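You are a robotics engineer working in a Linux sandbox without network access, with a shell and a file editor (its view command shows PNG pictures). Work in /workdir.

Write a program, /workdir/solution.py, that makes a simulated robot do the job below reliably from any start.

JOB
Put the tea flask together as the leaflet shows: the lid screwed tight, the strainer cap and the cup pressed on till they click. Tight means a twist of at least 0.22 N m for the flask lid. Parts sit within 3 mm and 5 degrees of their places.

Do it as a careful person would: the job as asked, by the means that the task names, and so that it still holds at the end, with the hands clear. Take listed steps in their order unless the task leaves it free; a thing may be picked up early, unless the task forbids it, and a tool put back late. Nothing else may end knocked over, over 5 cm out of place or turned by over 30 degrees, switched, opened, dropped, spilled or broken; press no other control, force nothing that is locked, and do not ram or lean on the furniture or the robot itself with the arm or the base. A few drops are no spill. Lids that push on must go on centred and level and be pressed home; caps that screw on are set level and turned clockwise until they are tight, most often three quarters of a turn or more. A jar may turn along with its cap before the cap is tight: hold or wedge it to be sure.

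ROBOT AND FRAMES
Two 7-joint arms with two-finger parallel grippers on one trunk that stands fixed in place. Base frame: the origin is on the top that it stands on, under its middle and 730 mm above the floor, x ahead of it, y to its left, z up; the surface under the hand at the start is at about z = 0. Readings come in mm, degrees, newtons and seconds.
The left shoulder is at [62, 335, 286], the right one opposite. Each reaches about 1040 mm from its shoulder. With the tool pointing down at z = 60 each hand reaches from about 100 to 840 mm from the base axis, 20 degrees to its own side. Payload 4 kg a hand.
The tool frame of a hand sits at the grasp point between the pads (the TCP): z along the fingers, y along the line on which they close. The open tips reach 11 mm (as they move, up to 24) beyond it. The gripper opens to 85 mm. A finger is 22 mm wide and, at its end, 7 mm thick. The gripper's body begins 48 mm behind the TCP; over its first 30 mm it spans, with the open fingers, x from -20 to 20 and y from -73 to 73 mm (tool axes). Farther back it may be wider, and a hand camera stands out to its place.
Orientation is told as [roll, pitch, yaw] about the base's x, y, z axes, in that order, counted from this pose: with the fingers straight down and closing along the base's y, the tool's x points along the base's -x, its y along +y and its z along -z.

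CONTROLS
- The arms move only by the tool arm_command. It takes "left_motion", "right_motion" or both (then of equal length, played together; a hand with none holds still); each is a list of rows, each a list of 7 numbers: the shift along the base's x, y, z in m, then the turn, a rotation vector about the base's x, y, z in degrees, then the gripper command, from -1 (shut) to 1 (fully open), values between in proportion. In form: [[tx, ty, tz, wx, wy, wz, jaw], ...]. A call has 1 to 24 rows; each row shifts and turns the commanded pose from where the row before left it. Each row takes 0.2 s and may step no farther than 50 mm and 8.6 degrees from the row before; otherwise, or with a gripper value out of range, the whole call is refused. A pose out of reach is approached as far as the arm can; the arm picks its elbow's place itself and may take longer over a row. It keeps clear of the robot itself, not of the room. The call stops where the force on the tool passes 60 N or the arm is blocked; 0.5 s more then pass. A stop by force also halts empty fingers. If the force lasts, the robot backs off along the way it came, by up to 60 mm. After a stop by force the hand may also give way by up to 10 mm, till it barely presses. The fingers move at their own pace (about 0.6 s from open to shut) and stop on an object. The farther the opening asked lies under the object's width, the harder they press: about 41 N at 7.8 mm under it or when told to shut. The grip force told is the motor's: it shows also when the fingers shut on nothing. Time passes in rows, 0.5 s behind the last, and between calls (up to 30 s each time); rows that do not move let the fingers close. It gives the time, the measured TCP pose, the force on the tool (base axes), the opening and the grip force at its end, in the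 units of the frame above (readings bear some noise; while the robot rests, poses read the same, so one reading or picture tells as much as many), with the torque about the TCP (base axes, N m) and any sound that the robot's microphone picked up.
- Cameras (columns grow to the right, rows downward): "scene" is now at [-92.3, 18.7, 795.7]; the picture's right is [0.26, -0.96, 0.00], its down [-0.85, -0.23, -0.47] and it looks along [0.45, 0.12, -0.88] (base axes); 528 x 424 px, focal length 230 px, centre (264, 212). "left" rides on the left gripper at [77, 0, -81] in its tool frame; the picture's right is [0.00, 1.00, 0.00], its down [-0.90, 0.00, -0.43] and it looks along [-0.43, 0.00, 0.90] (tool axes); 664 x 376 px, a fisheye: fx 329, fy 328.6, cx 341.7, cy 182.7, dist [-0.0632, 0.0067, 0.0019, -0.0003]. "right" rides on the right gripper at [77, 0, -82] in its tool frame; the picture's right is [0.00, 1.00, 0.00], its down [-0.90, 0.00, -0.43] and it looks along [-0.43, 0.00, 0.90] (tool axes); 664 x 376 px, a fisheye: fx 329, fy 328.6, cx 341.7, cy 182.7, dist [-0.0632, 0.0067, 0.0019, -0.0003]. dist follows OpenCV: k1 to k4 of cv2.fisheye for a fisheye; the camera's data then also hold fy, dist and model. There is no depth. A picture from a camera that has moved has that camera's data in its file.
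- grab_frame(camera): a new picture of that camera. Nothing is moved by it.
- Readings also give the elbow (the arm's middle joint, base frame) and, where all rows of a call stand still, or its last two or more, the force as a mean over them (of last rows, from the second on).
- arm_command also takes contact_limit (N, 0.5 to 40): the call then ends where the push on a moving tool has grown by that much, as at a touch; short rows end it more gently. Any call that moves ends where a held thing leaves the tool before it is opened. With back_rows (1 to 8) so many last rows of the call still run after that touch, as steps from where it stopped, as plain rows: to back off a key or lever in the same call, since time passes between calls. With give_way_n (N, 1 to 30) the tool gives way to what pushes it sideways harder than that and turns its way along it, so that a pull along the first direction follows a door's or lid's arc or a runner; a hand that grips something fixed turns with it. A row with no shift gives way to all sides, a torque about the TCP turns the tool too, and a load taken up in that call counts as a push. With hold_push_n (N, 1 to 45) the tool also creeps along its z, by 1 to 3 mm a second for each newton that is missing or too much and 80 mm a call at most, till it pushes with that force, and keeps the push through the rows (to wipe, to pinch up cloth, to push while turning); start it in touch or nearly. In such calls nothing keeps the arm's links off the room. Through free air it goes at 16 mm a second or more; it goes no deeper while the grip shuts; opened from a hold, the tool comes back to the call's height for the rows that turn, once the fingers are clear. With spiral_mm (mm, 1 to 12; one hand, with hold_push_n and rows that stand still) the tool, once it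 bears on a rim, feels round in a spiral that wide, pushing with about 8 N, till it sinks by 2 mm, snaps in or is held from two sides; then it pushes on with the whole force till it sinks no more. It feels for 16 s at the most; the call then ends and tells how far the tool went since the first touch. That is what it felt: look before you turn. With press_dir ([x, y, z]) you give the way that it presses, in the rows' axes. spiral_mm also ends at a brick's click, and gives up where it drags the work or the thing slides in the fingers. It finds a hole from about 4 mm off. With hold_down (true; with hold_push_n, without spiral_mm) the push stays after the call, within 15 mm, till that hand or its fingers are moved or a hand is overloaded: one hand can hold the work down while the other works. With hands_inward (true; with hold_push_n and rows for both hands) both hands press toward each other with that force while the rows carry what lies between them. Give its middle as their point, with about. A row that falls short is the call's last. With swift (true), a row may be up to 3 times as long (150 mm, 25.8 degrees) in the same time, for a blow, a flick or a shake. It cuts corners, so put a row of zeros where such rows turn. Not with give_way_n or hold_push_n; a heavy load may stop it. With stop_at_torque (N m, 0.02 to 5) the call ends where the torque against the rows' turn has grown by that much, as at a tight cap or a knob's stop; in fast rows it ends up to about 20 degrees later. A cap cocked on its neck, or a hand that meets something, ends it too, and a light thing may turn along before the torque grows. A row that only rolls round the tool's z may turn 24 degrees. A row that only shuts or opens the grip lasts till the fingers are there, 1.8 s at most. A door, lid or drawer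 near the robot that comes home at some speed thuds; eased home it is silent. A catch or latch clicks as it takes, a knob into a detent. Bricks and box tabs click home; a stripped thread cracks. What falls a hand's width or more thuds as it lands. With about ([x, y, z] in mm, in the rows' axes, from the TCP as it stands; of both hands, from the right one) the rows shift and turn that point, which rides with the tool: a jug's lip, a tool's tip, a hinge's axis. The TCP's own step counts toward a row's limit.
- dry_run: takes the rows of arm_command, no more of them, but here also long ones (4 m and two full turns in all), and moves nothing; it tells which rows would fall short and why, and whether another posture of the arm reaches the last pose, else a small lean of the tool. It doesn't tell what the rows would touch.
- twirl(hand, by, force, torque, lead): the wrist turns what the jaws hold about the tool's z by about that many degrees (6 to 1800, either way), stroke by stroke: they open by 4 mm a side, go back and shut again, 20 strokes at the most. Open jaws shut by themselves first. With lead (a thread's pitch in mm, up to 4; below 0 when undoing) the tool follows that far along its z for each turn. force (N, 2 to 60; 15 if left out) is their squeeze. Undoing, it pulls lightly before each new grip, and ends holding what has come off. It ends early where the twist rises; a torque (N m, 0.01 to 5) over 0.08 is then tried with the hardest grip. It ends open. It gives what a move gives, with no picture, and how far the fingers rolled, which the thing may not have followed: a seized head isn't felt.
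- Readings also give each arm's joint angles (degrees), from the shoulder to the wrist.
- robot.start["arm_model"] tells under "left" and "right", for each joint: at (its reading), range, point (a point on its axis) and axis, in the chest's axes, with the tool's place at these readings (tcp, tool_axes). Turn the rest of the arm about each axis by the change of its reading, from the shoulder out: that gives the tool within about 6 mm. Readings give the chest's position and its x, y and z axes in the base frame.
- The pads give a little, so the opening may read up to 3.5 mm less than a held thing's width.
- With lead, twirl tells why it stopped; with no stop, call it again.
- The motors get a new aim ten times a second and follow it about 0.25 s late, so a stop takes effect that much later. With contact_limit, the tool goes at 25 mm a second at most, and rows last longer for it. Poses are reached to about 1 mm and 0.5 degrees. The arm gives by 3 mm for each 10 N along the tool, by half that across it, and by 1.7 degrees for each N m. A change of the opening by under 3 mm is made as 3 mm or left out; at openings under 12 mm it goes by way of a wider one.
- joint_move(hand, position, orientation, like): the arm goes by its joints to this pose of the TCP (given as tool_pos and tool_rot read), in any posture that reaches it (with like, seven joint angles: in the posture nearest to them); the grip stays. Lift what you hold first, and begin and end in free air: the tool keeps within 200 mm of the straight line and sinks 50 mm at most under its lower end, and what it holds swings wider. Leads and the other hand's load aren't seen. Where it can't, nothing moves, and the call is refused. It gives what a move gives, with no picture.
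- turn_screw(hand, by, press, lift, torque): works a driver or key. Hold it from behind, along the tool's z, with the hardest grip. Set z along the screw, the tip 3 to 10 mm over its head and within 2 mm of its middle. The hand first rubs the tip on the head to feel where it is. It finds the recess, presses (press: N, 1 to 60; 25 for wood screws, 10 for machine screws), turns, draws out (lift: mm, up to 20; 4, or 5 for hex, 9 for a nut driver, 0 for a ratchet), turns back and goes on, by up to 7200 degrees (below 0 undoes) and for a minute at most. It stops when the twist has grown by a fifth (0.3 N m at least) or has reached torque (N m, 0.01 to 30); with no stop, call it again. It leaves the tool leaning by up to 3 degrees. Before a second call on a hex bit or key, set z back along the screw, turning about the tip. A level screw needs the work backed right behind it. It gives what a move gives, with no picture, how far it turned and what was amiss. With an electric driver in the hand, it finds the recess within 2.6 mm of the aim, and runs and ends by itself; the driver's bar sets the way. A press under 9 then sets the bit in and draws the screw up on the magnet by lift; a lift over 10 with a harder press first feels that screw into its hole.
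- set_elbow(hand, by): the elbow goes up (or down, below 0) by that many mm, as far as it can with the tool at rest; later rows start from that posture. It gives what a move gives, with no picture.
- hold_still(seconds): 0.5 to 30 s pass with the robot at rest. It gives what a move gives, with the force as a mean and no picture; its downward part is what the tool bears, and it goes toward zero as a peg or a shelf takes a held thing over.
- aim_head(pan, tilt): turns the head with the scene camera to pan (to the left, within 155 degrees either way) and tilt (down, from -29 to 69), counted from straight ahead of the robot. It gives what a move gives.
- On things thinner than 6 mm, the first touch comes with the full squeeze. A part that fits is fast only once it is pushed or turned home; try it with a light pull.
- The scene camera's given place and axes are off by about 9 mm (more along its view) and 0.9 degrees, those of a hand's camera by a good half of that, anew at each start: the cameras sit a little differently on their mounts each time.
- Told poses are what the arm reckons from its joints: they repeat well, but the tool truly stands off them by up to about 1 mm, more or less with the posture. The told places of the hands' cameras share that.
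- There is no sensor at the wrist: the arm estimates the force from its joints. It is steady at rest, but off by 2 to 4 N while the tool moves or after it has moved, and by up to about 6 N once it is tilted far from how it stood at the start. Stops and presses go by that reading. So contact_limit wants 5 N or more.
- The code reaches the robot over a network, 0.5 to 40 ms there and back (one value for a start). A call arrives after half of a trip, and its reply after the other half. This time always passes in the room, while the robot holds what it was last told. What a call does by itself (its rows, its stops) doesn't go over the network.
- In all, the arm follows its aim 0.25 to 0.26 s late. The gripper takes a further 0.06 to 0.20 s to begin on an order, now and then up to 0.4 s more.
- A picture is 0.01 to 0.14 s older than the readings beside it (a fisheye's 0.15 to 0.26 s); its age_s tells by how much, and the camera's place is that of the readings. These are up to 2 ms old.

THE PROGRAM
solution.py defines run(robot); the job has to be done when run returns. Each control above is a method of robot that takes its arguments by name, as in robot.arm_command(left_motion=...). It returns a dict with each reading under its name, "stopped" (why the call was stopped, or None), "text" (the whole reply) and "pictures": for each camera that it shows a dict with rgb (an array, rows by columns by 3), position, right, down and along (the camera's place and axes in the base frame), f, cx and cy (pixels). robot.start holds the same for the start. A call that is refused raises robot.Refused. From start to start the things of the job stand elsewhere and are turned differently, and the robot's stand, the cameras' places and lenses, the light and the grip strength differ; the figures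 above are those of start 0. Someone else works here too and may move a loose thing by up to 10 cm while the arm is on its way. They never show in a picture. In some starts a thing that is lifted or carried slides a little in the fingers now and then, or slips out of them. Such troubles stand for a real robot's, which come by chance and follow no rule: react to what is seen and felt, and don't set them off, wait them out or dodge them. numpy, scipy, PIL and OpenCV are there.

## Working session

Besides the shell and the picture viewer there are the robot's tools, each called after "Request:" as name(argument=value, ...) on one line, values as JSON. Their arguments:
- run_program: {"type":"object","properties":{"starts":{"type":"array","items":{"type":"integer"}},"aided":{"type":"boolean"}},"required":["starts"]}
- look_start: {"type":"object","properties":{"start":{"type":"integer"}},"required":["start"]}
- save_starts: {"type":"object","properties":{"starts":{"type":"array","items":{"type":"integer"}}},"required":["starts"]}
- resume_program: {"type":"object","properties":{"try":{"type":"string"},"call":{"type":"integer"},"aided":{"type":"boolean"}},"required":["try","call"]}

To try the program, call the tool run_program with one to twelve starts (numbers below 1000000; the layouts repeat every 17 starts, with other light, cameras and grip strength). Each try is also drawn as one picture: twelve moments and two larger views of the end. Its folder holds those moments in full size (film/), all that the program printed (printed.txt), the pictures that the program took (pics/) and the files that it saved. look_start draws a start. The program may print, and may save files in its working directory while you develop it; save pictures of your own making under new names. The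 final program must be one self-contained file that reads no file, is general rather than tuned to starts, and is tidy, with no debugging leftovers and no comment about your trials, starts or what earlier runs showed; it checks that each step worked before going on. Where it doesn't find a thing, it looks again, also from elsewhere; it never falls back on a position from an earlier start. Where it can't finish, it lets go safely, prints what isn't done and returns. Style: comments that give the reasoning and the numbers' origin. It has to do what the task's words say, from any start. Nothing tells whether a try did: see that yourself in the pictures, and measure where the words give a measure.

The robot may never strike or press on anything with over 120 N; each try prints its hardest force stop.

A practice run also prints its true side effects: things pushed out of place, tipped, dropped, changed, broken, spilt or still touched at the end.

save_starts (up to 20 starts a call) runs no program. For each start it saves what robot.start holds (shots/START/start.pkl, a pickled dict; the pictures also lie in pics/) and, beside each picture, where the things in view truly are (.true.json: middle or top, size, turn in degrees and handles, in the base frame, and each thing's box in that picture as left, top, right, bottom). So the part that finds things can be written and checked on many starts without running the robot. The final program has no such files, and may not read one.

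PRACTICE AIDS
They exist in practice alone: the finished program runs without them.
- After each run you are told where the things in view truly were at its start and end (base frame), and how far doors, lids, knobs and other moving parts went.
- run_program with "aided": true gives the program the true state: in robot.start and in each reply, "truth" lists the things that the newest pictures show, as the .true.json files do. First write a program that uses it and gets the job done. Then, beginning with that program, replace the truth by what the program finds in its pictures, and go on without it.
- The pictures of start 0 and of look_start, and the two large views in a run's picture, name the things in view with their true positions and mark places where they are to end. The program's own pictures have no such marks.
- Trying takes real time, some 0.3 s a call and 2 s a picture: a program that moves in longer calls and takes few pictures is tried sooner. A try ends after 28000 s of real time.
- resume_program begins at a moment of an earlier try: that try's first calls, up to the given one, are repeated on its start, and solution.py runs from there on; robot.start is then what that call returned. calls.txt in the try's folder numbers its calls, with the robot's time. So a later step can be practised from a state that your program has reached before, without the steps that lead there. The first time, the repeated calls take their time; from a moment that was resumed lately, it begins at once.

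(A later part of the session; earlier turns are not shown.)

View /workdir/runs/028_start37/film.png

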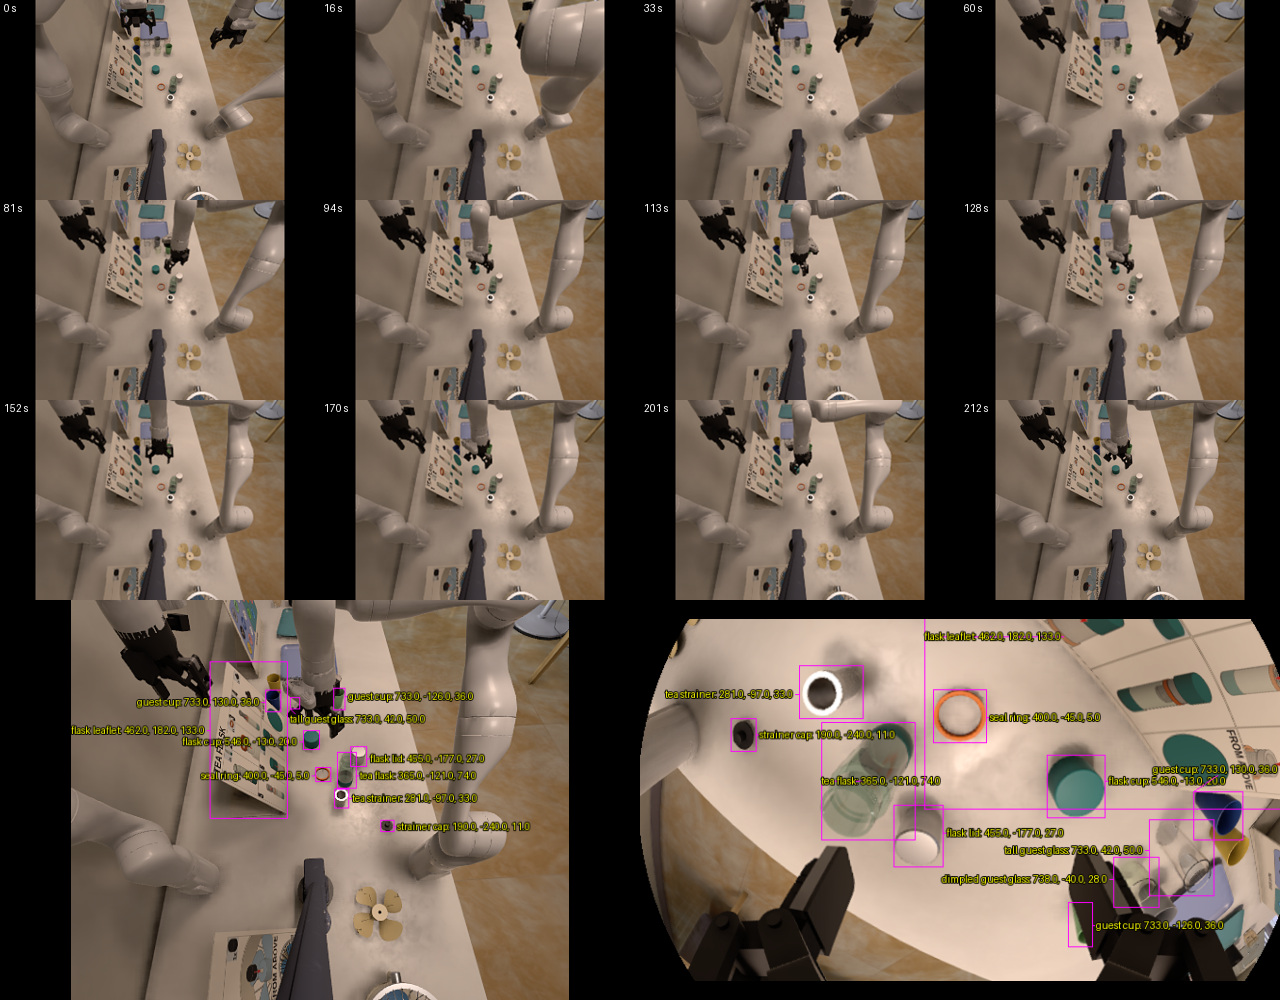

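```bash
cd /workdir/dev; wc -l m*.py logger.py; cat m1_head.py m2_arm.py
```

```text
    63 m1_head.py
   237 m2_arm.py
   294 m3_old.py
   402 m3_vision.py
   106 m4_old.py
   117 m4_room.py
   406 m5_job.py
   264 m5_old.py
    18 mont.py
    63 logger.py
  1970 total
"""Puts the tea flask together in the leaflet's order: ring, strainer, cap, lid, cup.

Every part is a body of revolution of known size, so it is found, measured and checked by
laying its circles over the hand cameras' pictures. One hand fetches a part and lowers it on
to the flask by feel. While it tightens the lid it also presses down, so that the table's
friction holds the flask against more than the twist asked for.
Lengths are in mm, angles in degrees and forces in N, all in the base frame.
"""
from collections import namedtuple
from itertools import product

import cv2
import numpy as np
from scipy import ndimage
from scipy.optimize import least_squares
from scipy.spatial import cKDTree
from scipy.spatial.transform import Rotation

UP = np.array([0.0, 0.0, 1.0])


class Trouble(Exception):
    """A step did not work; the text says what was seen or felt."""


class Slipped(Trouble):
    """A part has left the fingers."""


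class Lost(Trouble):
    """A part is not to be found, so trying again is no use."""


def wrap(angle):
    return (angle + 180.0) % 360.0 - 180.0


def heading(angle):
    """The level unit vector at that angle from the base's x."""
    return np.array([np.cos(np.radians(angle)), np.sin(np.radians(angle)), 0.0])


# ------------------------------------------------------------------------------------------
# The parts
# ------------------------------------------------------------------------------------------
# Sizes are the parts' own, measured on them; heights count from a part's foot.
#   radius, height: its outline
#   width:  what the jaws close on (the strainer's flange, the cap's knob, else the wall)
#   tips:   how high the fingertips end: 2 over the table, 1.5 over the cap's disc, and on the
#           others low enough to leave the pads a hold if the part slides by 10
#   entry:  the height of its foot where it first meets the flask if it is off centre
#   on:     under this height it has gone on and may be let go: ring and strainer stop short as
#           the fingertips meet the flask, and like the cup they drop the rest of the way
#   seat:   the height of its foot where it rests once centred, before any press or turn
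#   home:   the height of its foot when it is fitted
Part = namedtuple("Part", "name radius height width tips entry on seat home")
FLASK = Part("flask", 26.5, 148.0, 52.0, None, None, None, None, None)
RING = Part("seal ring", 27.0, 10.0, 54.0, 2.0, 148.0, 138.0, 120.0, 120.0)
STRAINER = Part("strainer", 21.0, 65.0, 42.0, 46.0, 148.0, 111.0, 93.0, 93.0)
CAP = Part("strainer cap", 19.5, 21.0, 16.0, 9.7, 158.0, 163.0, 154.3, 153.0)
LID = Part("lid", 25.5, 53.0, 51.2, 28.0, 158.0, 142.0, 138.0, 130.0)
CUP = Part("cup", 29.5, 40.0, 59.0, 14.0, 183.0, 172.0, 148.2, 147.0)
ORDER = (RING, STRAINER, CAP, LID, CUP)


# ------------------------------------------------------------------------------------------
# The arms
# ------------------------------------------------------------------------------------------
# A pose is [x, y, z, yaw, pitch]: the TCP, the turn about the vertical and the lean about the
# closing line, which so stays level. Yaw is counted on past 360 as the wrist winds up.
UPPER_ARM, FOREARM, HAND_LENGTH = 420.8, 314.4, 309.5    # from robot.start["arm_model"]
# The joints' ranges, less up to 15 degrees for the elbow's place, which the robot picks itself.
JOINT_LOW = np.array([-165.0, -115.0, -160.0, 14.0, -160.0, -110.0, -160.0])
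JOINT_HIGH = np.array([165.0, 115.0, 160.0, 143.0, 160.0, 110.0, 160.0])
FINGERS_DOWN = np.diag([-1.0, 1.0, -1.0])


def tool_axes(poses):
    """The tool's x, y and z as columns, for one pose or many."""
    return Rotation.from_euler("ZY", poses[..., 3:5], degrees=True).as_matrix() @ FINGERS_DOWN


def tip_reach(opening):
    """How far the tips stand beyond the TCP: they swing on 57 mm links from 11 to 24."""
    return 11.0 + 0.93 * (np.sqrt(57.0 ** 2 - (opening / 2 - 5.2) ** 2) - 43.0)


def hand_balls(opening):
    """The hand as balls [x, y, z, radius] in tool axes, measured with the other hand's camera."""
    half, tip, knuckle = opening / 2, tip_reach(opening), 47.0 + 0.15 * opening
    finger = [(5, half + 6, tip - 7, 7), (5, half + 7, tip - 21, 8), (7, half + 19, tip - 47, 14),
              (6, knuckle, -55, 14), (6, knuckle, -78, 14)]
    balls = [(i * x, j * y, z, r) for x, y, z, r in finger for i in (-1, 1) for j in (-1, 1)]
    balls += [(0, -16, -72, 25), (0, 16, -72, 25), (-44, 0, -102, 28),    # palm, box at the back
              (82, 0, -98, 24), (52, 0, -114, 15), (58, -26, -160, 27), (58, 26, -160, 27)]  # cameras
    balls += [(0, 0, z, 43) for z in range(-115, -320, -40)]              # wrist
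    return np.array(balls, float)


def between(start, end, step, turn):
    """Poses from just after start to end, at most step mm and turn degrees apart."""
    change = end - start
    count = max(np.linalg.norm(change[:3]) / step, np.linalg.norm(change[3:]) / turn, 1.0)
    return np.linspace(start, end, int(np.ceil(count)) + 1)[1:]


def backed(poses, by):
    """The same poses drawn back along the tool's axis."""
    moved = np.array(poses, float)
    moved[..., :3] -= by * tool_axes(moved)[..., 2]
    return moved


class Arm:
    """One arm: its readings, its commanded pose, and what it could reach."""

    def __init__(self, link, side):
        self.link, self.side = link, side
        self.sign = 1.0 if side == "left" else -1.0
        self.shoulder = np.array([60.0, 330.0 * self.sign, 286.0])
        self.opening = self.reading("width")
        self.load = None
        self.adopt_measured_pose()

    def reading(self, name):
        return np.array(self.link.reply[f"{self.side}_{name}"], float)

    def measured(self):
        turn = Rotation.from_euler("xyz", self.reading("tool_rot"), degrees=True).as_matrix()
        return self.reading("tool_pos"), turn @ FINGERS_DOWN

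    def adopt_measured_pose(self):
        """After a stop the robot goes on from where the tool is, so this account does too."""
        position, self.axes = self.measured()
        _, pitch, yaw = self.reading("tool_rot")
        wound = self.easy_yaw(position) - self.sign * self.reading("joint angles")[6]
        self.pose = np.array([*position, wound + wrap(yaw - wound), pitch])

    def easy_yaw(self, point):
        """The yaw that leaves the last joint in mid range: the camera on the far side."""
        return 180.0 + np.degrees(np.arctan2(point[1] - self.shoulder[1], point[0] - self.shoulder[0]))

    def posture(self, poses):
        """Elbows, wrists and reachability for these poses, with the elbow at its highest."""
        def unit(vectors):
            return vectors / (np.linalg.norm(vectors, axis=-1, keepdims=True) + 1e-9)

        axes = tool_axes(poses)
        wrist = poses[:, :3] - HAND_LENGTH * axes[:, :, 2]
        span = np.linalg.norm(wrist - self.shoulder, axis=1, keepdims=True)
        along = (wrist - self.shoulder) / span
        hinge = unit(np.cross(UP, along))
        ahead = (UPPER_ARM ** 2 - FOREARM ** 2 + span ** 2) / (2 * span)
        rise = np.sqrt(np.maximum(UPPER_ARM ** 2 - ahead ** 2, 0.0))
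        elbow = self.shoulder + ahead * along + rise * np.cross(along, hinge)
        upper, fore = unit(elbow - self.shoulder), unit(wrist - elbow)
        # The three wrist joints are the z-y-z angles from the forearm to the tool.
        turn = np.stack([np.cross(hinge, fore), hinge, fore], axis=1) @ (axes * [-1, -1, 1])
        bearing = np.arctan2(along[:, 1], along[:, 0])
        joints = np.degrees(np.stack([
            -self.sign * bearing, np.arccos(upper[:, 2]), 0 * bearing,
            np.arccos(np.clip(np.sum(upper * fore, axis=1), -1, 1)),
            self.sign * np.arctan2(turn[:, 1, 2], turn[:, 0, 2]), np.arccos(np.clip(turn[:, 2, 2], -1, 1)),
            self.sign * np.arctan2(turn[:, 2, 1], -turn[:, 2, 0])], axis=1))
        winding = poses[:, 3] - np.degrees(bearing) - 180.0
        reachable = np.all((joints > JOINT_LOW) & (joints < JOINT_HIGH), axis=1)
        return elbow, wrist, reachable & (np.abs(winding) < 170.0)

    def balls(self, poses, opening):
        """Hand, load and links at these poses: centres (poses x balls x 3) and radii."""
        hand = hand_balls(opening)
        if self.load is not None:
            hand = np.vstack([hand, self.load.balls()])
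        centres = poses[:, None, :3] + hand[:, :3] @ tool_axes(poses).transpose(0, 2, 1)
        elbow, wrist, _ = self.posture(poses)
        links = [wrist + share * (elbow - wrist) for share in np.linspace(0.2, 1, 5)]
        links += [elbow + share * (self.shoulder - elbow) for share in (0.2, 0.4, 0.6)]
        return (np.concatenate([centres, np.stack(links, axis=1)], axis=1),
                np.append(hand[:, 3], [50.0] * len(links)))

    def rows(self, poses):
        rows, position, axes = [], self.pose[:3], self.axes
        jaw = float(np.clip(self.opening / 42.5 - 1.0, -1.0, 1.0))
        for pose, turned in zip(poses, tool_axes(poses)):
            turn = Rotation.from_matrix(turned @ axes.T).as_rotvec(degrees=True)
            rows.append([*((pose[:3] - position) / 1000.0).tolist(), *turn.tolist(), jaw])
            position, axes = pose[:3], turned
        return rows

    def follow(self, poses, **options):
        """Runs through the poses; returns why it stopped early, or None."""
        for first in range(0, len(poses), 24):
            batch = poses[first:first + 24]
            reply = self.link.call("arm_command", **{f"{self.side}_motion": self.rows(batch)}, **options)
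            self.pose, self.axes = batch[-1].copy(), tool_axes(batch[-1])
            if reply["stopped"]:
                self.adopt_measured_pose()
                if self.load is not None and "left the tool" in reply["stopped"]:
                    raise Slipped(f"the {self.load.part.name} slipped out of the fingers")
                return reply["stopped"]
        return None

    def move(self, *stations, step=45.0, turn=8.0, roughly=False):
        """Goes through free air along straight legs, and checks that it has arrived.

        The robot stops short of poses too near to itself; for a picture, roughly there will do.
        """
        legs = zip((self.pose, *stations), stations)
        stopped = self.follow(np.vstack([between(start, end, step, turn) for start, end in legs]))
        for _ in range(2):
            position, axes = self.measured()
            miss = np.linalg.norm(position - stations[-1][:3])
            skew = np.degrees(Rotation.from_matrix(axes @ tool_axes(stations[-1]).T).magnitude())
            if miss < 2.5 and skew < 1.5:     # poses are reached to about 1 mm and 0.5 degrees
                return
            self.adopt_measured_pose()
            if "left the tool" not in (stopped or "") and (stopped or miss > 20.0):
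                break       # while a thing just let go of still touches, leaving it stops a call too
            stopped = self.follow(between(self.pose, stations[-1], step, turn))
        self.adopt_measured_pose()
        if stopped or not roughly:
            raise Trouble(f"the {self.side} hand stayed {miss:.0f} mm short of a pose ({stopped})")

    def raise_elbow(self):
        """The elbow drifts outward over many moves, while routes are planned with it on top."""
        elbow = self.posture(self.pose[None])[0][0]
        if np.linalg.norm(elbow - self.reading("elbow")) > 100.0:
            self.link.call("set_elbow", hand=self.side, by=200)

    def shifted(self, by, yaw=0.0):
        return self.pose + np.array([*by, yaw, 0.0])

    def grip(self, opening):
        self.opening = opening
        self.follow(self.pose[None])
        return float(self.reading("width"))

    def push(self, force, turn=0.0, **options):
        """Pushes along the tool's axis with that force, at rest or while turning."""
        poses = between(self.pose, self.shifted([0, 0, 0], turn), 5.0, 8.0 if abs(turn) > 20.0 else 2.0)
        return self.follow(poses if turn else np.repeat(poses, 5, axis=0), hold_push_n=force, **options)

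    def back_off(self, by):
        """After pushing, the commanded pose lies deeper than this account has it, until in free air."""
        self.follow(between(self.pose, backed(self.pose, by), 15.0, 8.0))
        self.adopt_measured_pose()

    def feel(self, end, limit=6.0):
        """Goes towards end and tells whether something was touched on the way.

        At 1.5 a row the arm runs on by 2 after a touch, which adds only 6 N.
        """
        aim = end.copy()
        touched = self.follow(between(self.pose, end, 1.5, 2.0), contact_limit=limit) is not None
        if touched and np.allclose(aim[:2], self.pose[:2], atol=2.0):
            self.pose[[0, 1, 3, 4]], self.axes = aim[[0, 1, 3, 4]], tool_axes(aim)  # still on its line
        return touched


class Link:
    """The robot's controls, keeping the latest readings and all that was heard."""

    def __init__(self, robot):
        self.robot, self.reply, self.sounds = robot, robot.start, []

    def call(self, control, **arguments):
        try:
            reply = getattr(self.robot, control)(**arguments)
        except self.robot.Refused as refusal:
            raise Trouble(f"{control} was refused: {refusal}") from None
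        if "left_tool_pos" in reply:
            self.reply = reply
        self.sounds += [line for line in reply["text"].splitlines() if line.startswith("heard")]
        return reply

    def clicked(self):
        return any("snap" in sound or "click" in sound for sound in self.sounds)


class Load:
    """A part in the jaws: its foot's middle and its axis, in tool axes."""

    def __init__(self, part, foot, axis):
        self.part, self.foot, self.axis = part, foot, axis
        self.origin = None     # where it stood, and the yaw it was taken with
        self.bias = None       # by how much the hand's camera sees the foot off its true place

    def balls(self):
        heights = np.linspace(0.0, self.part.height, 3)
        return np.array([[*(self.foot + height * self.axis), self.part.radius] for height in heights])

    def corners(self):
        return np.array([self.foot + height * self.axis + (self.part.radius + 1.0) * heading(angle)
                         for height in (-3.0, self.part.height) for angle in range(0, 360, 20)])

    def upright_pose(self, foot, yaw):
        """The pose that stands the part upright with its foot at that point."""
        pose = np.array([0.0, 0.0, 0.0, yaw, np.degrees(np.arctan2(self.axis[0], -self.axis[2]))])
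        pose[:3] = foot - tool_axes(pose) @ self.foot
        return pose
```

```bash
cd /workdir/dev; cat m3_vision.py
```

```text
# ------------------------------------------------------------------------------------------
# Seeing
# ------------------------------------------------------------------------------------------
# Pictures are read in three channels: lightness, red over green, and blue over green. Only
# steps across an edge are used, so a camera's colour cast and brightness drop out.
#   mix:    the step that the edge makes from outside to inside, in these channels
#   signed: whether its sign is known (bare metal is glaring white from one side, grey from another)
#   faint:  the slope per pixel at which it counts half
Look = namedtuple("Look", "mix signed faint")
ORANGE = Look((0.0, 1.0, 0.0), True, 0.05)
NOT_ORANGE = Look((0.0, -1.0, 0.0), True, 0.05)
TEAL = Look((0.0, -1.0, 0.0), True, 0.035)
NOT_TEAL = Look((0.0, 1.0, 0.0), True, 0.035)
GLASS = Look((-0.1, -1.0, 0.0), True, 0.015)
DARK = Look((-1.0, 0.0, 0.0), True, 0.04)
METAL = Look((1.0, 0.0, 0.0), False, 0.02)
# A round wall shows its arc towards the camera at the height near, and the other at far.
Edge = namedtuple("Edge", "radius near far look")
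EDGES = {       # fitted to pictures of the parts
    FLASK: [Edge(27.3, 19.6, None, TEAL), Edge(25.6, 29.9, None, NOT_TEAL),
            Edge(26.1, 117.6, None, GLASS), Edge(21.1, None, 146.3, GLASS)],
    RING: [Edge(26.8, 0.4, 9.9, ORANGE), Edge(22.2, 8.9, 1.7, NOT_ORANGE)],
    STRAINER: [Edge(14.6, 63.9, 63.9, DARK), Edge(21.1, 65.0, 65.0, METAL), Edge(17.6, 4.7, None, METAL)],
    CAP: [Edge(19.1, 3.9, 7.7, DARK), Edge(8.0, None, 20.2, DARK)],
    LID: [Edge(23.8, 53.0, 53.0, METAL), Edge(25.5, -0.9, None, METAL)],
    CUP: [Edge(28.5, 0.1, 39.0, TEAL)],
}


FITTED_EDGES = {        # what still shows of a part once it is on the flask
    RING: [Edge(26.8, 0.4, 9.9, ORANGE)],
    STRAINER: EDGES[STRAINER][:2],
    CAP: EDGES[CAP],
    LID: EDGES[LID][:1],
    CUP: EDGES[CUP],
}


def flask_edges(top, height):
    """The flask's edges when top is the last part on it: its teal foot, the ring's rim and that part."""
    extra = EDGES[FLASK][3] if top is RING else Edge(26.8, RING.home + 0.4, None, ORANGE)
    return [*EDGES[FLASK][:2], extra,
            *(edge._replace(near=edge.near and edge.near + height, far=edge.far and edge.far + height)
              for edge in FITTED_EDGES[top])]


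class Mount:
    """How a hand's camera truly sits: a shift and a turn off its told place, in its own axes."""

    def __init__(self):
        self.error = np.zeros(6)
        self.spread = np.diag([4.5, 4.5, 7.0, *np.radians([0.5] * 3)]) ** 2     # the stated errors

    def learn(self, change, spread):
        """Some doubt is always kept, as the arm's own error changes with its posture."""
        self.error = self.error + change
        self.spread = spread + np.diag([0.1] * 3 + [np.radians(0.02)] * 3) ** 2

    def doubt(self):
        """How far off a thing may appear, half a metre away and 40 degrees off the camera's axis."""
        slopes = np.hstack([np.eye(3), np.cross([320.0, 0.0, 380.0], np.eye(3)).T])
        across = np.array([[0.76, 0.0, -0.64], [0.0, 1.0, 0.0]]) @ slopes
        return np.sqrt(np.trace(across @ self.spread @ across.T))


class View:
    """One picture of a hand's camera."""

    def __init__(self, picture, mount):
        self.lens, self.mount = picture, mount
        self.told = np.column_stack([picture["right"], picture["down"], picture["along"]])
        colours = cv2.GaussianBlur(picture["rgb"].astype(np.float32), (0, 0), 0.7)
        red, green, blue = np.moveaxis(np.log(colours + 30.0), -1, 0)   # the 30 damps dark grain
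        self.channels = np.dstack([(red + green + blue) / 3, red - green, blue - green])
        rows, columns = np.indices(red.shape)
        self.free = (np.hypot(columns - picture["cx"], rows - picture["cy"]) < 315).astype(np.uint8)
        self.free[:3] = self.free[-3:] = 0

    def hide(self, corners):
        """Leaves out what lies behind a convex thing that rides on the hand."""
        cv2.fillConvexPoly(self.free, cv2.convexHull(self.project(corners).astype(np.int32)), 0)

    @property
    def eye(self):
        return self.lens["position"] + self.told @ self.mount.error[:3]

    def nearness(self, x, y):
        """How much this view counts for a place: far out, things are small and flattened."""
        return 1.0 / (1.0 + (np.hypot(x - self.eye[0], y - self.eye[1]) / 400.0) ** 4)

    def project(self, points):
        """Pixels of these points, by OpenCV's fisheye model."""
        axes = self.told @ Rotation.from_rotvec(self.mount.error[3:]).as_matrix()
        x, y, z = np.moveaxis((points - self.eye) @ axes, -1, 0)
        off = np.hypot(x, y) + 1e-9
        angle = np.minimum(np.arctan2(off, z), 1.5)
        scale = angle * np.polyval([*self.lens["dist"][::-1], 1.0], angle * angle) / off
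        return np.stack([self.lens["f"] * x * scale + self.lens["cx"],
                         self.lens["fy"] * y * scale + self.lens["cy"]], axis=-1)

    def sample(self, pixels, layer=None):
        """The channels, or another layer, at a table of pixels, and whether each is in free view."""
        pixels, layer = pixels.astype(np.float32), self.channels if layer is None else layer
        return (cv2.remap(layer, pixels, None, cv2.INTER_LINEAR, borderMode=cv2.BORDER_REPLICATE),
                cv2.remap(self.free, pixels, None, cv2.INTER_NEAREST) > 0)


def finger_corners(opening):
    """Both fingers' pads and links as convex sets of corners, in tool axes."""
    half, tip = opening / 2, tip_reach(opening)
    pad = [(half - 1, tip + 1), (half + 9, tip + 1), (half + 16, tip - 38), (half - 1, tip - 38)]
    link = [(half + 2, tip - 34), (half + 30, tip - 34), (66, -56), (6, -56)]
    return [np.array([(x, side * y, z) for x in (-depth, depth) for y, z in outline])
            for outline, depth in ((pad, 12.0), (link, 19.0)) for side in (-1, 1)]


def outline(edges, foot, axis, eye):
    """Points on the edges as the eye sees them, from the foot; tangents, outward ways, edge numbers."""
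    towards = eye - foot - (eye - foot) @ axis * axis
    distance = np.linalg.norm(towards)
    towards, aside = towards / distance, np.cross(axis, towards) / distance
    found = []
    for number, edge in enumerate(edges):
        graze = np.arccos(min(1.0, edge.radius / distance))
        for angle in np.linspace(-np.pi, np.pi, int(2.4 * edge.radius), endpoint=False):
            height = edge.near if abs(angle) < graze else edge.far
            out = np.cos(angle) * towards + np.sin(angle) * aside
            if height is not None:
                found.append((edge.radius * out + height * axis, np.cross(axis, out), out, [number] * 3))
    points, tangents, outward, numbers = np.moveaxis(np.array(found), 1, 0)
    return points, tangents, outward, numbers[:, 0].astype(int)


def trace(view, edges, foot, axis, reach):
    """Looks for the edges up to reach pixels from where they are expected.

    Returns the points in free view, their normals in the picture, how far out along these each
    edge was found, and how distinct it is, from 0 to 1.
    """
    points, tangents, outward, numbers = outline(edges, foot, axis, view.eye)
    pixels = view.project(foot + points)
    along = view.project(foot + points + tangents) - pixels
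    along /= np.linalg.norm(along, axis=1, keepdims=True)
    normals = along[:, ::-1] * [1, -1]
    normals *= np.sign(np.sum(normals * (view.project(foot + points + outward) - pixels), axis=1))[:, None]
    offsets = np.arange(-reach - 1.0, reach + 1.1, 0.5)
    across = pixels[:, None] + offsets[:, None] * normals[:, None]
    profiles, free = zip(*(view.sample(across + shift * along[:, None]) for shift in (-1.0, 0.0, 1.0)))
    looks = [edges[number].look for number in numbers]
    signal = np.einsum("nok,nk->no", np.mean(profiles, axis=0), [look.mix for look in looks])
    slope = (signal[:, :-2] - signal[:, 2:]) / np.array([[look.faint] for look in looks])
    slope = np.where([[look.signed] for look in looks], np.maximum(slope, 0.0), np.abs(slope))
    before, middle, after = slope[:, :-2], slope[:, 1:-1], slope[:, 2:]
    peaks = np.where((middle > before) & (middle >= after), middle, 0.0)
    best = np.argmax(np.sqrt(peaks) * np.exp(-0.5 * (offsets[2:-2] / reach) ** 2), axis=1)
    pick = np.arange(len(points)), best
    bend = np.minimum(before[pick] - 2 * middle[pick] + after[pick], -1e-6)
    found = offsets[2:-2][best] + np.clip(0.25 * (before[pick] - after[pick]) / bend, -0.25, 0.25)
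    seen = free[1][:, len(offsets) // 2]
    return points[seen], normals[seen], found[seen], (peaks[pick] ** 2 / (1 + peaks[pick] ** 2))[seen], numbers[seen]


GRID = 2.0      # mm between the places tried in a search


def match_map(view, edges, corner, shape):
    """How well the edges show, from 0 to 1, were the part's foot at each place of a level grid.

    The picture is laid flat at each edge's height, where the edge is a true circle. A slope
    counts for a place if it crosses the circle squarely and in the right colour, and against
    it if it runs otherwise, so that print and clutter average out to nothing.
    """
    rim = int(32.0 / GRID)
    xs, ys = (corner[i] + GRID * np.arange(-rim, shape[i] + rim) for i in (0, 1))
    xs, ys = np.meshgrid(xs, ys, indexing="ij")
    planes = {}

    def slopes(height, look):
        if height not in planes:
            flat, free = view.sample(view.project(np.dstack([xs, ys, 0 * xs + corner[2] + height])))
            flat = cv2.GaussianBlur(flat, (0, 0), 0.7)
            planes[height] = np.gradient(flat, axis=(0, 1)), free
        (by_x, by_y), free = planes[height]
        mix = np.float32(look.mix) / look.faint
        dx, dy = by_x @ mix, by_y @ mix
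        energy = dx * dx + dy * dy
        stray = (by_x[..., 2] ** 2 + by_y[..., 2] ** 2) if look.mix[1] <= 0 else 0.0
        if look.mix[0] and not look.mix[1]:
            stray = stray + by_x[..., 1] ** 2 + by_y[..., 1] ** 2
        return dx, dy, energy + np.float32(stray) / look.faint ** 2, free

    inner = np.s_[rim:-rim, rim:-rim]
    to_x, to_y = (view.eye[0] - xs[inner]).astype(np.float32), (view.eye[1] - ys[inner]).astype(np.float32)
    total, seen, count = (np.zeros(shape, np.float32) for _ in range(3))
    for edge in edges:
        layers = {height: slopes(height, edge.look) for height in {edge.near, edge.far} - {None}}
        for angle in np.arange(0.0, 360.0, 18.0):
            cos, sin = heading(angle)[:2].tolist()
            i, j = rim + round(edge.radius * cos / GRID), rim + round(edge.radius * sin / GRID)
            facing = to_x * cos + to_y * sin > edge.radius
            for height, (dx, dy, energy, free) in layers.items():
                at = np.s_[i:i + shape[0], j:j + shape[1]]
                used = (facing & (height == edge.near)) | (~facing & (height == edge.far))
                inward = -(dx[at] * cos + dy[at] * sin)
                if edge.look.signed:
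                    inward = np.maximum(inward, 0.0)
                match = np.maximum((2 * inward * inward - energy[at]) / (energy[at] + 1.0), -0.5)
                total += match * (used & free[at])
                seen += used & free[at]
                count += used
    return total / np.maximum(count, 1.0), seen / np.maximum(count, 1.0)


Fit = namedtuple("Fit", "foot axis centre weight share")


def settle(view, edges, foot, axis=UP, frame=np.eye(3), slack=(8.0, 8.0, 8.0, 1e-3), reaches=(4.0, 2.5, 1.5)):
    """Shifts and tips a part till its edges lie on the picture's.

    Slack is how far it may be off along the frame's three axes, and in degrees about the second.
    The result holds the middle of the edges found, how firmly the picture fixes that point (the
    inverse of its covariance), and the share of the edges in view that fit to within a pixel.
    """
    state = np.zeros(5)       # the shift, the tilt, and by how many pixels blur swells the outline
    firm = np.diag(np.array([*slack, 0.3]) ** -2.0)
    pivot = foot + axis * max(edge.far or edge.near for edge in edges)     # about where the jaws hold
    fit = Fit(foot, axis, foot, np.zeros((3, 3)), 0.0)
    for reach in reaches:
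        points, normals, found, strength, _ = trace(view, edges, fit.foot, fit.axis, reach)
        if strength.sum() < 6.0:
            return fit._replace(share=0.0)
        points, found = fit.foot + points, found - state[4]
        nudges = [*frame.T, np.cross(np.radians(frame[:, 1]), points - pivot)]
        moves = [view.project(points + nudge) - view.project(points) for nudge in nudges]
        slopes = np.column_stack([*np.sum(normals * moves, axis=2), np.ones(len(points))])
        step = np.zeros(5)
        for tolerance in np.geomspace(reach, max(0.5, reach / 3), 5):
            weights = strength / (1 + ((found - slopes @ step) / tolerance) ** 2) ** 2 / 0.5 ** 2
            normal = slopes.T @ (weights[:, None] * slopes) + firm
            step = np.linalg.solve(normal, slopes.T @ (weights * found) - firm @ state)
        state = state + step
        turn = Rotation.from_rotvec(state[3] * frame[:, 1], degrees=True)
        fit = Fit(pivot + frame @ state[:3] + turn.apply(foot - pivot), turn.apply(axis),
                  np.average(points, axis=0, weights=weights) + frame @ step[:3],
                  frame @ np.linalg.inv(np.linalg.inv(normal)[:3, :3]) @ frame.T,
                  np.mean(strength * (np.abs(found - slopes @ step) < 1.0)))
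    return fit


def join(sightings, foot, firmness):
    """The one place that explains a hand's fits from several poses, if its camera is let shift.

    Firmness is what is known of the place beforehand. Returns the place, the mount's change and
    new spread, and each fit's squared miss in units of its own scatter.
    """
    normal, pull, rows = np.zeros((9, 9)), np.zeros(9), []
    normal[:3, :3], normal[3:, 3:] = firmness, np.linalg.inv(sightings[0][0].mount.spread)
    for view, fit in sightings:
        ray = fit.centre - view.eye
        slopes = np.hstack([np.eye(3), -view.told, np.cross(ray, view.told.T).T])
        # The arm's own error varies from pose to pose, and blur blunts what size tells of distance.
        weight = np.linalg.inv(np.linalg.inv(fit.weight) + np.outer(ray, ray) * 0.008 ** 2
                               + np.eye(3) * (0.2 ** 2 + ray @ ray * 0.0012 ** 2))
        normal += slopes.T @ weight @ slopes
        pull += slopes.T @ weight @ (fit.foot - foot)
        rows.append((slopes, weight, fit.foot - foot))
    spread = np.linalg.inv(normal)
    change = spread @ pull
    misses = [(seen - slopes @ change) @ weight @ (seen - slopes @ change) for slopes, weight, seen in rows]
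    strain = change[3:] @ np.linalg.solve(sightings[0][0].mount.spread, change[3:])
    return foot + change[:3], change[3:], spread[3:, 3:], np.array(misses) + strain / (len(rows) + 2)


def blemish(view, foot):
    """How far the lid's top is from a plain disc; a glass or cup of its size shows a rim and a bottom."""
    offsets = np.arange(6.0, 33.0)[:, None, None] * [heading(angle) for angle in range(0, 360, 12)]
    light = view.sample(view.project(foot + LID.height * UP + offsets))[0][..., 0]
    face = (offsets[:14] + UP).reshape(-1, 3)
    rough = np.std(light[:14].ravel() - face @ np.linalg.lstsq(face, light[:14].ravel(), rcond=None)[0])
    rim = np.minimum(light[11:14].mean(axis=0), light[24:].mean(axis=0)) - light[15:23].min(axis=0)
    return rough + 0.2 * max(np.median(rim) - 0.05, 0.0)


Sighting = namedtuple("Sighting", "foot fits proof change spread")
LEVEL = np.diag([1e-6, 1e-6, 0.3 ** -2])        # of a thing on the table the height is known
ALOFT = np.diag([1e-6, 1e-6, 10.0 ** -2])       # of one on the flask it is to be found


def measure(edges, views, guess, firmness):
    """Where a part stands, near guess, by those of one hand's views that agree on it.

    Its proof is the share of the edges that fit, over all views that should show them.
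    """
    reach = int((5.0 + 2.0 * views[0].mount.doubt()) / GRID)
    corner = guess - GRID * np.array([reach, reach, 0])
    fits, chances = [], 0.2
    for view in views:
        match, seen = match_map(view, edges, corner, (2 * reach + 1, 2 * reach + 1))
        if seen[reach, reach] > 0.4:
            chances += view.nearness(*guess[:2])
            peak = corner + GRID * np.array([*divmod(match.argmax(), len(match)), 0])
            first = max(4.0, round(5.0 * view.lens["f"] / np.linalg.norm(peak - view.eye)))   # it is good to 5 mm
            fit = max((settle(view, edges, peak, reaches=(first, 4.0, 2.5, 1.5)), settle(view, edges, guess)),
                      key=lambda fit: fit.share)
            if fit.share > 0.25:
                fits.append((view, fit))
    while fits:
        foot, change, spread, misses = join(fits, guess, firmness)
        if misses.max() < 14.0:
            proof = sum(fit.share * view.nearness(*guess[:2]) for view, fit in fits) / chances
            return Sighting(foot, fits, proof, change, spread)
        del fits[np.argmax(misses)]
    return Sighting(guess, [], 0.0, None, None)


def search(edges, views, around, reach):
    """Likely places of a part's foot, level with around and within reach of it; the likeliest first."""
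    xs, ys = (around[i] + np.arange(-reach, reach + 1.0, GRID) for i in (0, 1))
    total, chances = np.zeros((2, len(xs), len(ys)))
    for view in views:
        i, j = (np.flatnonzero(np.abs(line - view.eye[k]) < 560.0) for k, line in enumerate((xs, ys)))
        if len(i) and len(j):
            match, seen = match_map(view, edges, (xs[i[0]], ys[j[0]], around[2]), (len(i), len(j)))
            size = 2 * max(1, round(view.mount.doubt() / GRID)) + 1
            match = cv2.dilate(match, cv2.getStructuringElement(cv2.MORPH_ELLIPSE, (size, size)))
            nearness = view.nearness(xs[i, None], ys[None, j])
            total[np.ix_(i, j)] += nearness * match
            chances[np.ix_(i, j)] += nearness * seen
    votes = cv2.GaussianBlur(total / (chances + 0.7), (0, 0), 1.0)
    i, j = np.nonzero((votes == ndimage.maximum_filter(votes, 15)) & (votes > 0.05))
    return [np.array([xs[i[k]], ys[j[k]], around[2]]) for k in np.argsort(-votes[i, j])]


def footprints(views, around):
    """Where something stands round a place: the cells 30 over the table that no view sees bare table through."""
    span = np.arange(-200.0, 201.0, 10.0)
    cells = np.dstack([*np.meshgrid(around[0] + span, around[1] + span), np.full((len(span),) * 2, 30.0)])
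    seen, bare = np.zeros((2, len(span), len(span)))
    for view in views:
        slope = np.linalg.norm(np.gradient(cv2.GaussianBlur(view.channels, (0, 0), 1.0), axis=(0, 1)), axis=(0, 3))
        plain = cv2.distanceTransform((slope < 0.03).astype(np.uint8), cv2.DIST_L2, 3)
        plain, free = view.sample(view.project(cells), plain)
        seen += free
        bare += free & (plain * np.linalg.norm(cells - view.eye, axis=-1) / view.lens["f"] > 10.0)
    return cells[(seen >= 2) & (bare == 0)][:, :2]


class Eyes:
    """The hands' cameras. Each part seen from several sides also teaches how the camera sits."""

    def __init__(self, link):
        self.link = link
        self.mounts = {"left": Mount(), "right": Mount()}

    def look(self, arm):
        self.link.call("hold_still", seconds=0.5)     # a fisheye's picture is up to 0.26 s old
        picture = self.link.call("grab_frame", camera=arm.side)["pictures"][arm.side]
        position, axes = arm.measured()
        view = View(picture, self.mounts[arm.side])
        for corners in finger_corners(arm.reading("width")):
            view.hide(position + corners @ axes.T)
        return view

    def find(self, edges, views, around, reach, taken=(), firmness=LEVEL):
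        """The foot of the thing with these edges, or None; places taken by others are passed over."""
        hands = [[view for view in views if view.mount is mount] for mount in self.mounts.values()]
        guesses = [guess for guess in (around, *search(edges, views, around, reach))
                   if all(np.linalg.norm((guess - place)[:2]) > 38.0 for place in taken)]
        sightings = [measure(edges, own, guess, firmness) for guess in guesses[:8] for own in hands if own]
        sightings = [sighting for sighting in sightings if len(sighting.fits) >= min(len(views), 2)]
        if edges is EDGES[LID] and len(views) > 1:      # the lid's blemish is about 0.01, others' over 0.03
            sightings = [sighting for sighting in sightings
                         if min(blemish(view, fit.foot) for view, fit in sighting.fits) < 0.022]
        best = max(sightings, key=lambda sighting: sighting.proof, default=None)
        if best is None or best.proof < 0.25:
            return None
        if len(best.fits) > 1:
            best.fits[0][0].mount.learn(best.change, best.spread)
        return best.foot

    def follow_load(self, arm, view):
        """Updates where the load sits in the jaws, and hides it in the view.

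        The first picture, taken before the part is lifted, fixes how its true place looks to
        this camera. Later ones show by how much it has slid along its axis since.
        """
        load, (position, axes) = arm.load, arm.measured()
        first = load.bias is None
        foot, axis = position + axes @ (load.foot + (0.0 if first else load.bias)), axes @ load.axis
        way, slack = (axes[:, 0], (3.0, 1.0, 0.4, 1e-3)) if first else (axis, (0.1, 0.3, 3.0, 1e-3))
        fits = [settle(view, EDGES[load.part], foot + slide * way, axis, axes, slack)
                for slide in np.arange(-14.0, 15.0, 2.0)]
        fit = max(fits, key=lambda fit: fit.share - 0.004 * np.linalg.norm(fit.foot - foot))
        shift = (fit.foot - foot) @ axes if fit.share > 0.5 else np.zeros(3)
        if first:
            pushed = shift * [abs(shift[0]) > 2.0, 0, 0]      # more than the camera errs: it was moved
            load.foot, load.bias = load.foot + pushed, shift - pushed
        else:
            load.foot = load.foot + load.axis * (shift @ load.axis)
        view.hide(position + load.corners() @ axes.T)
```

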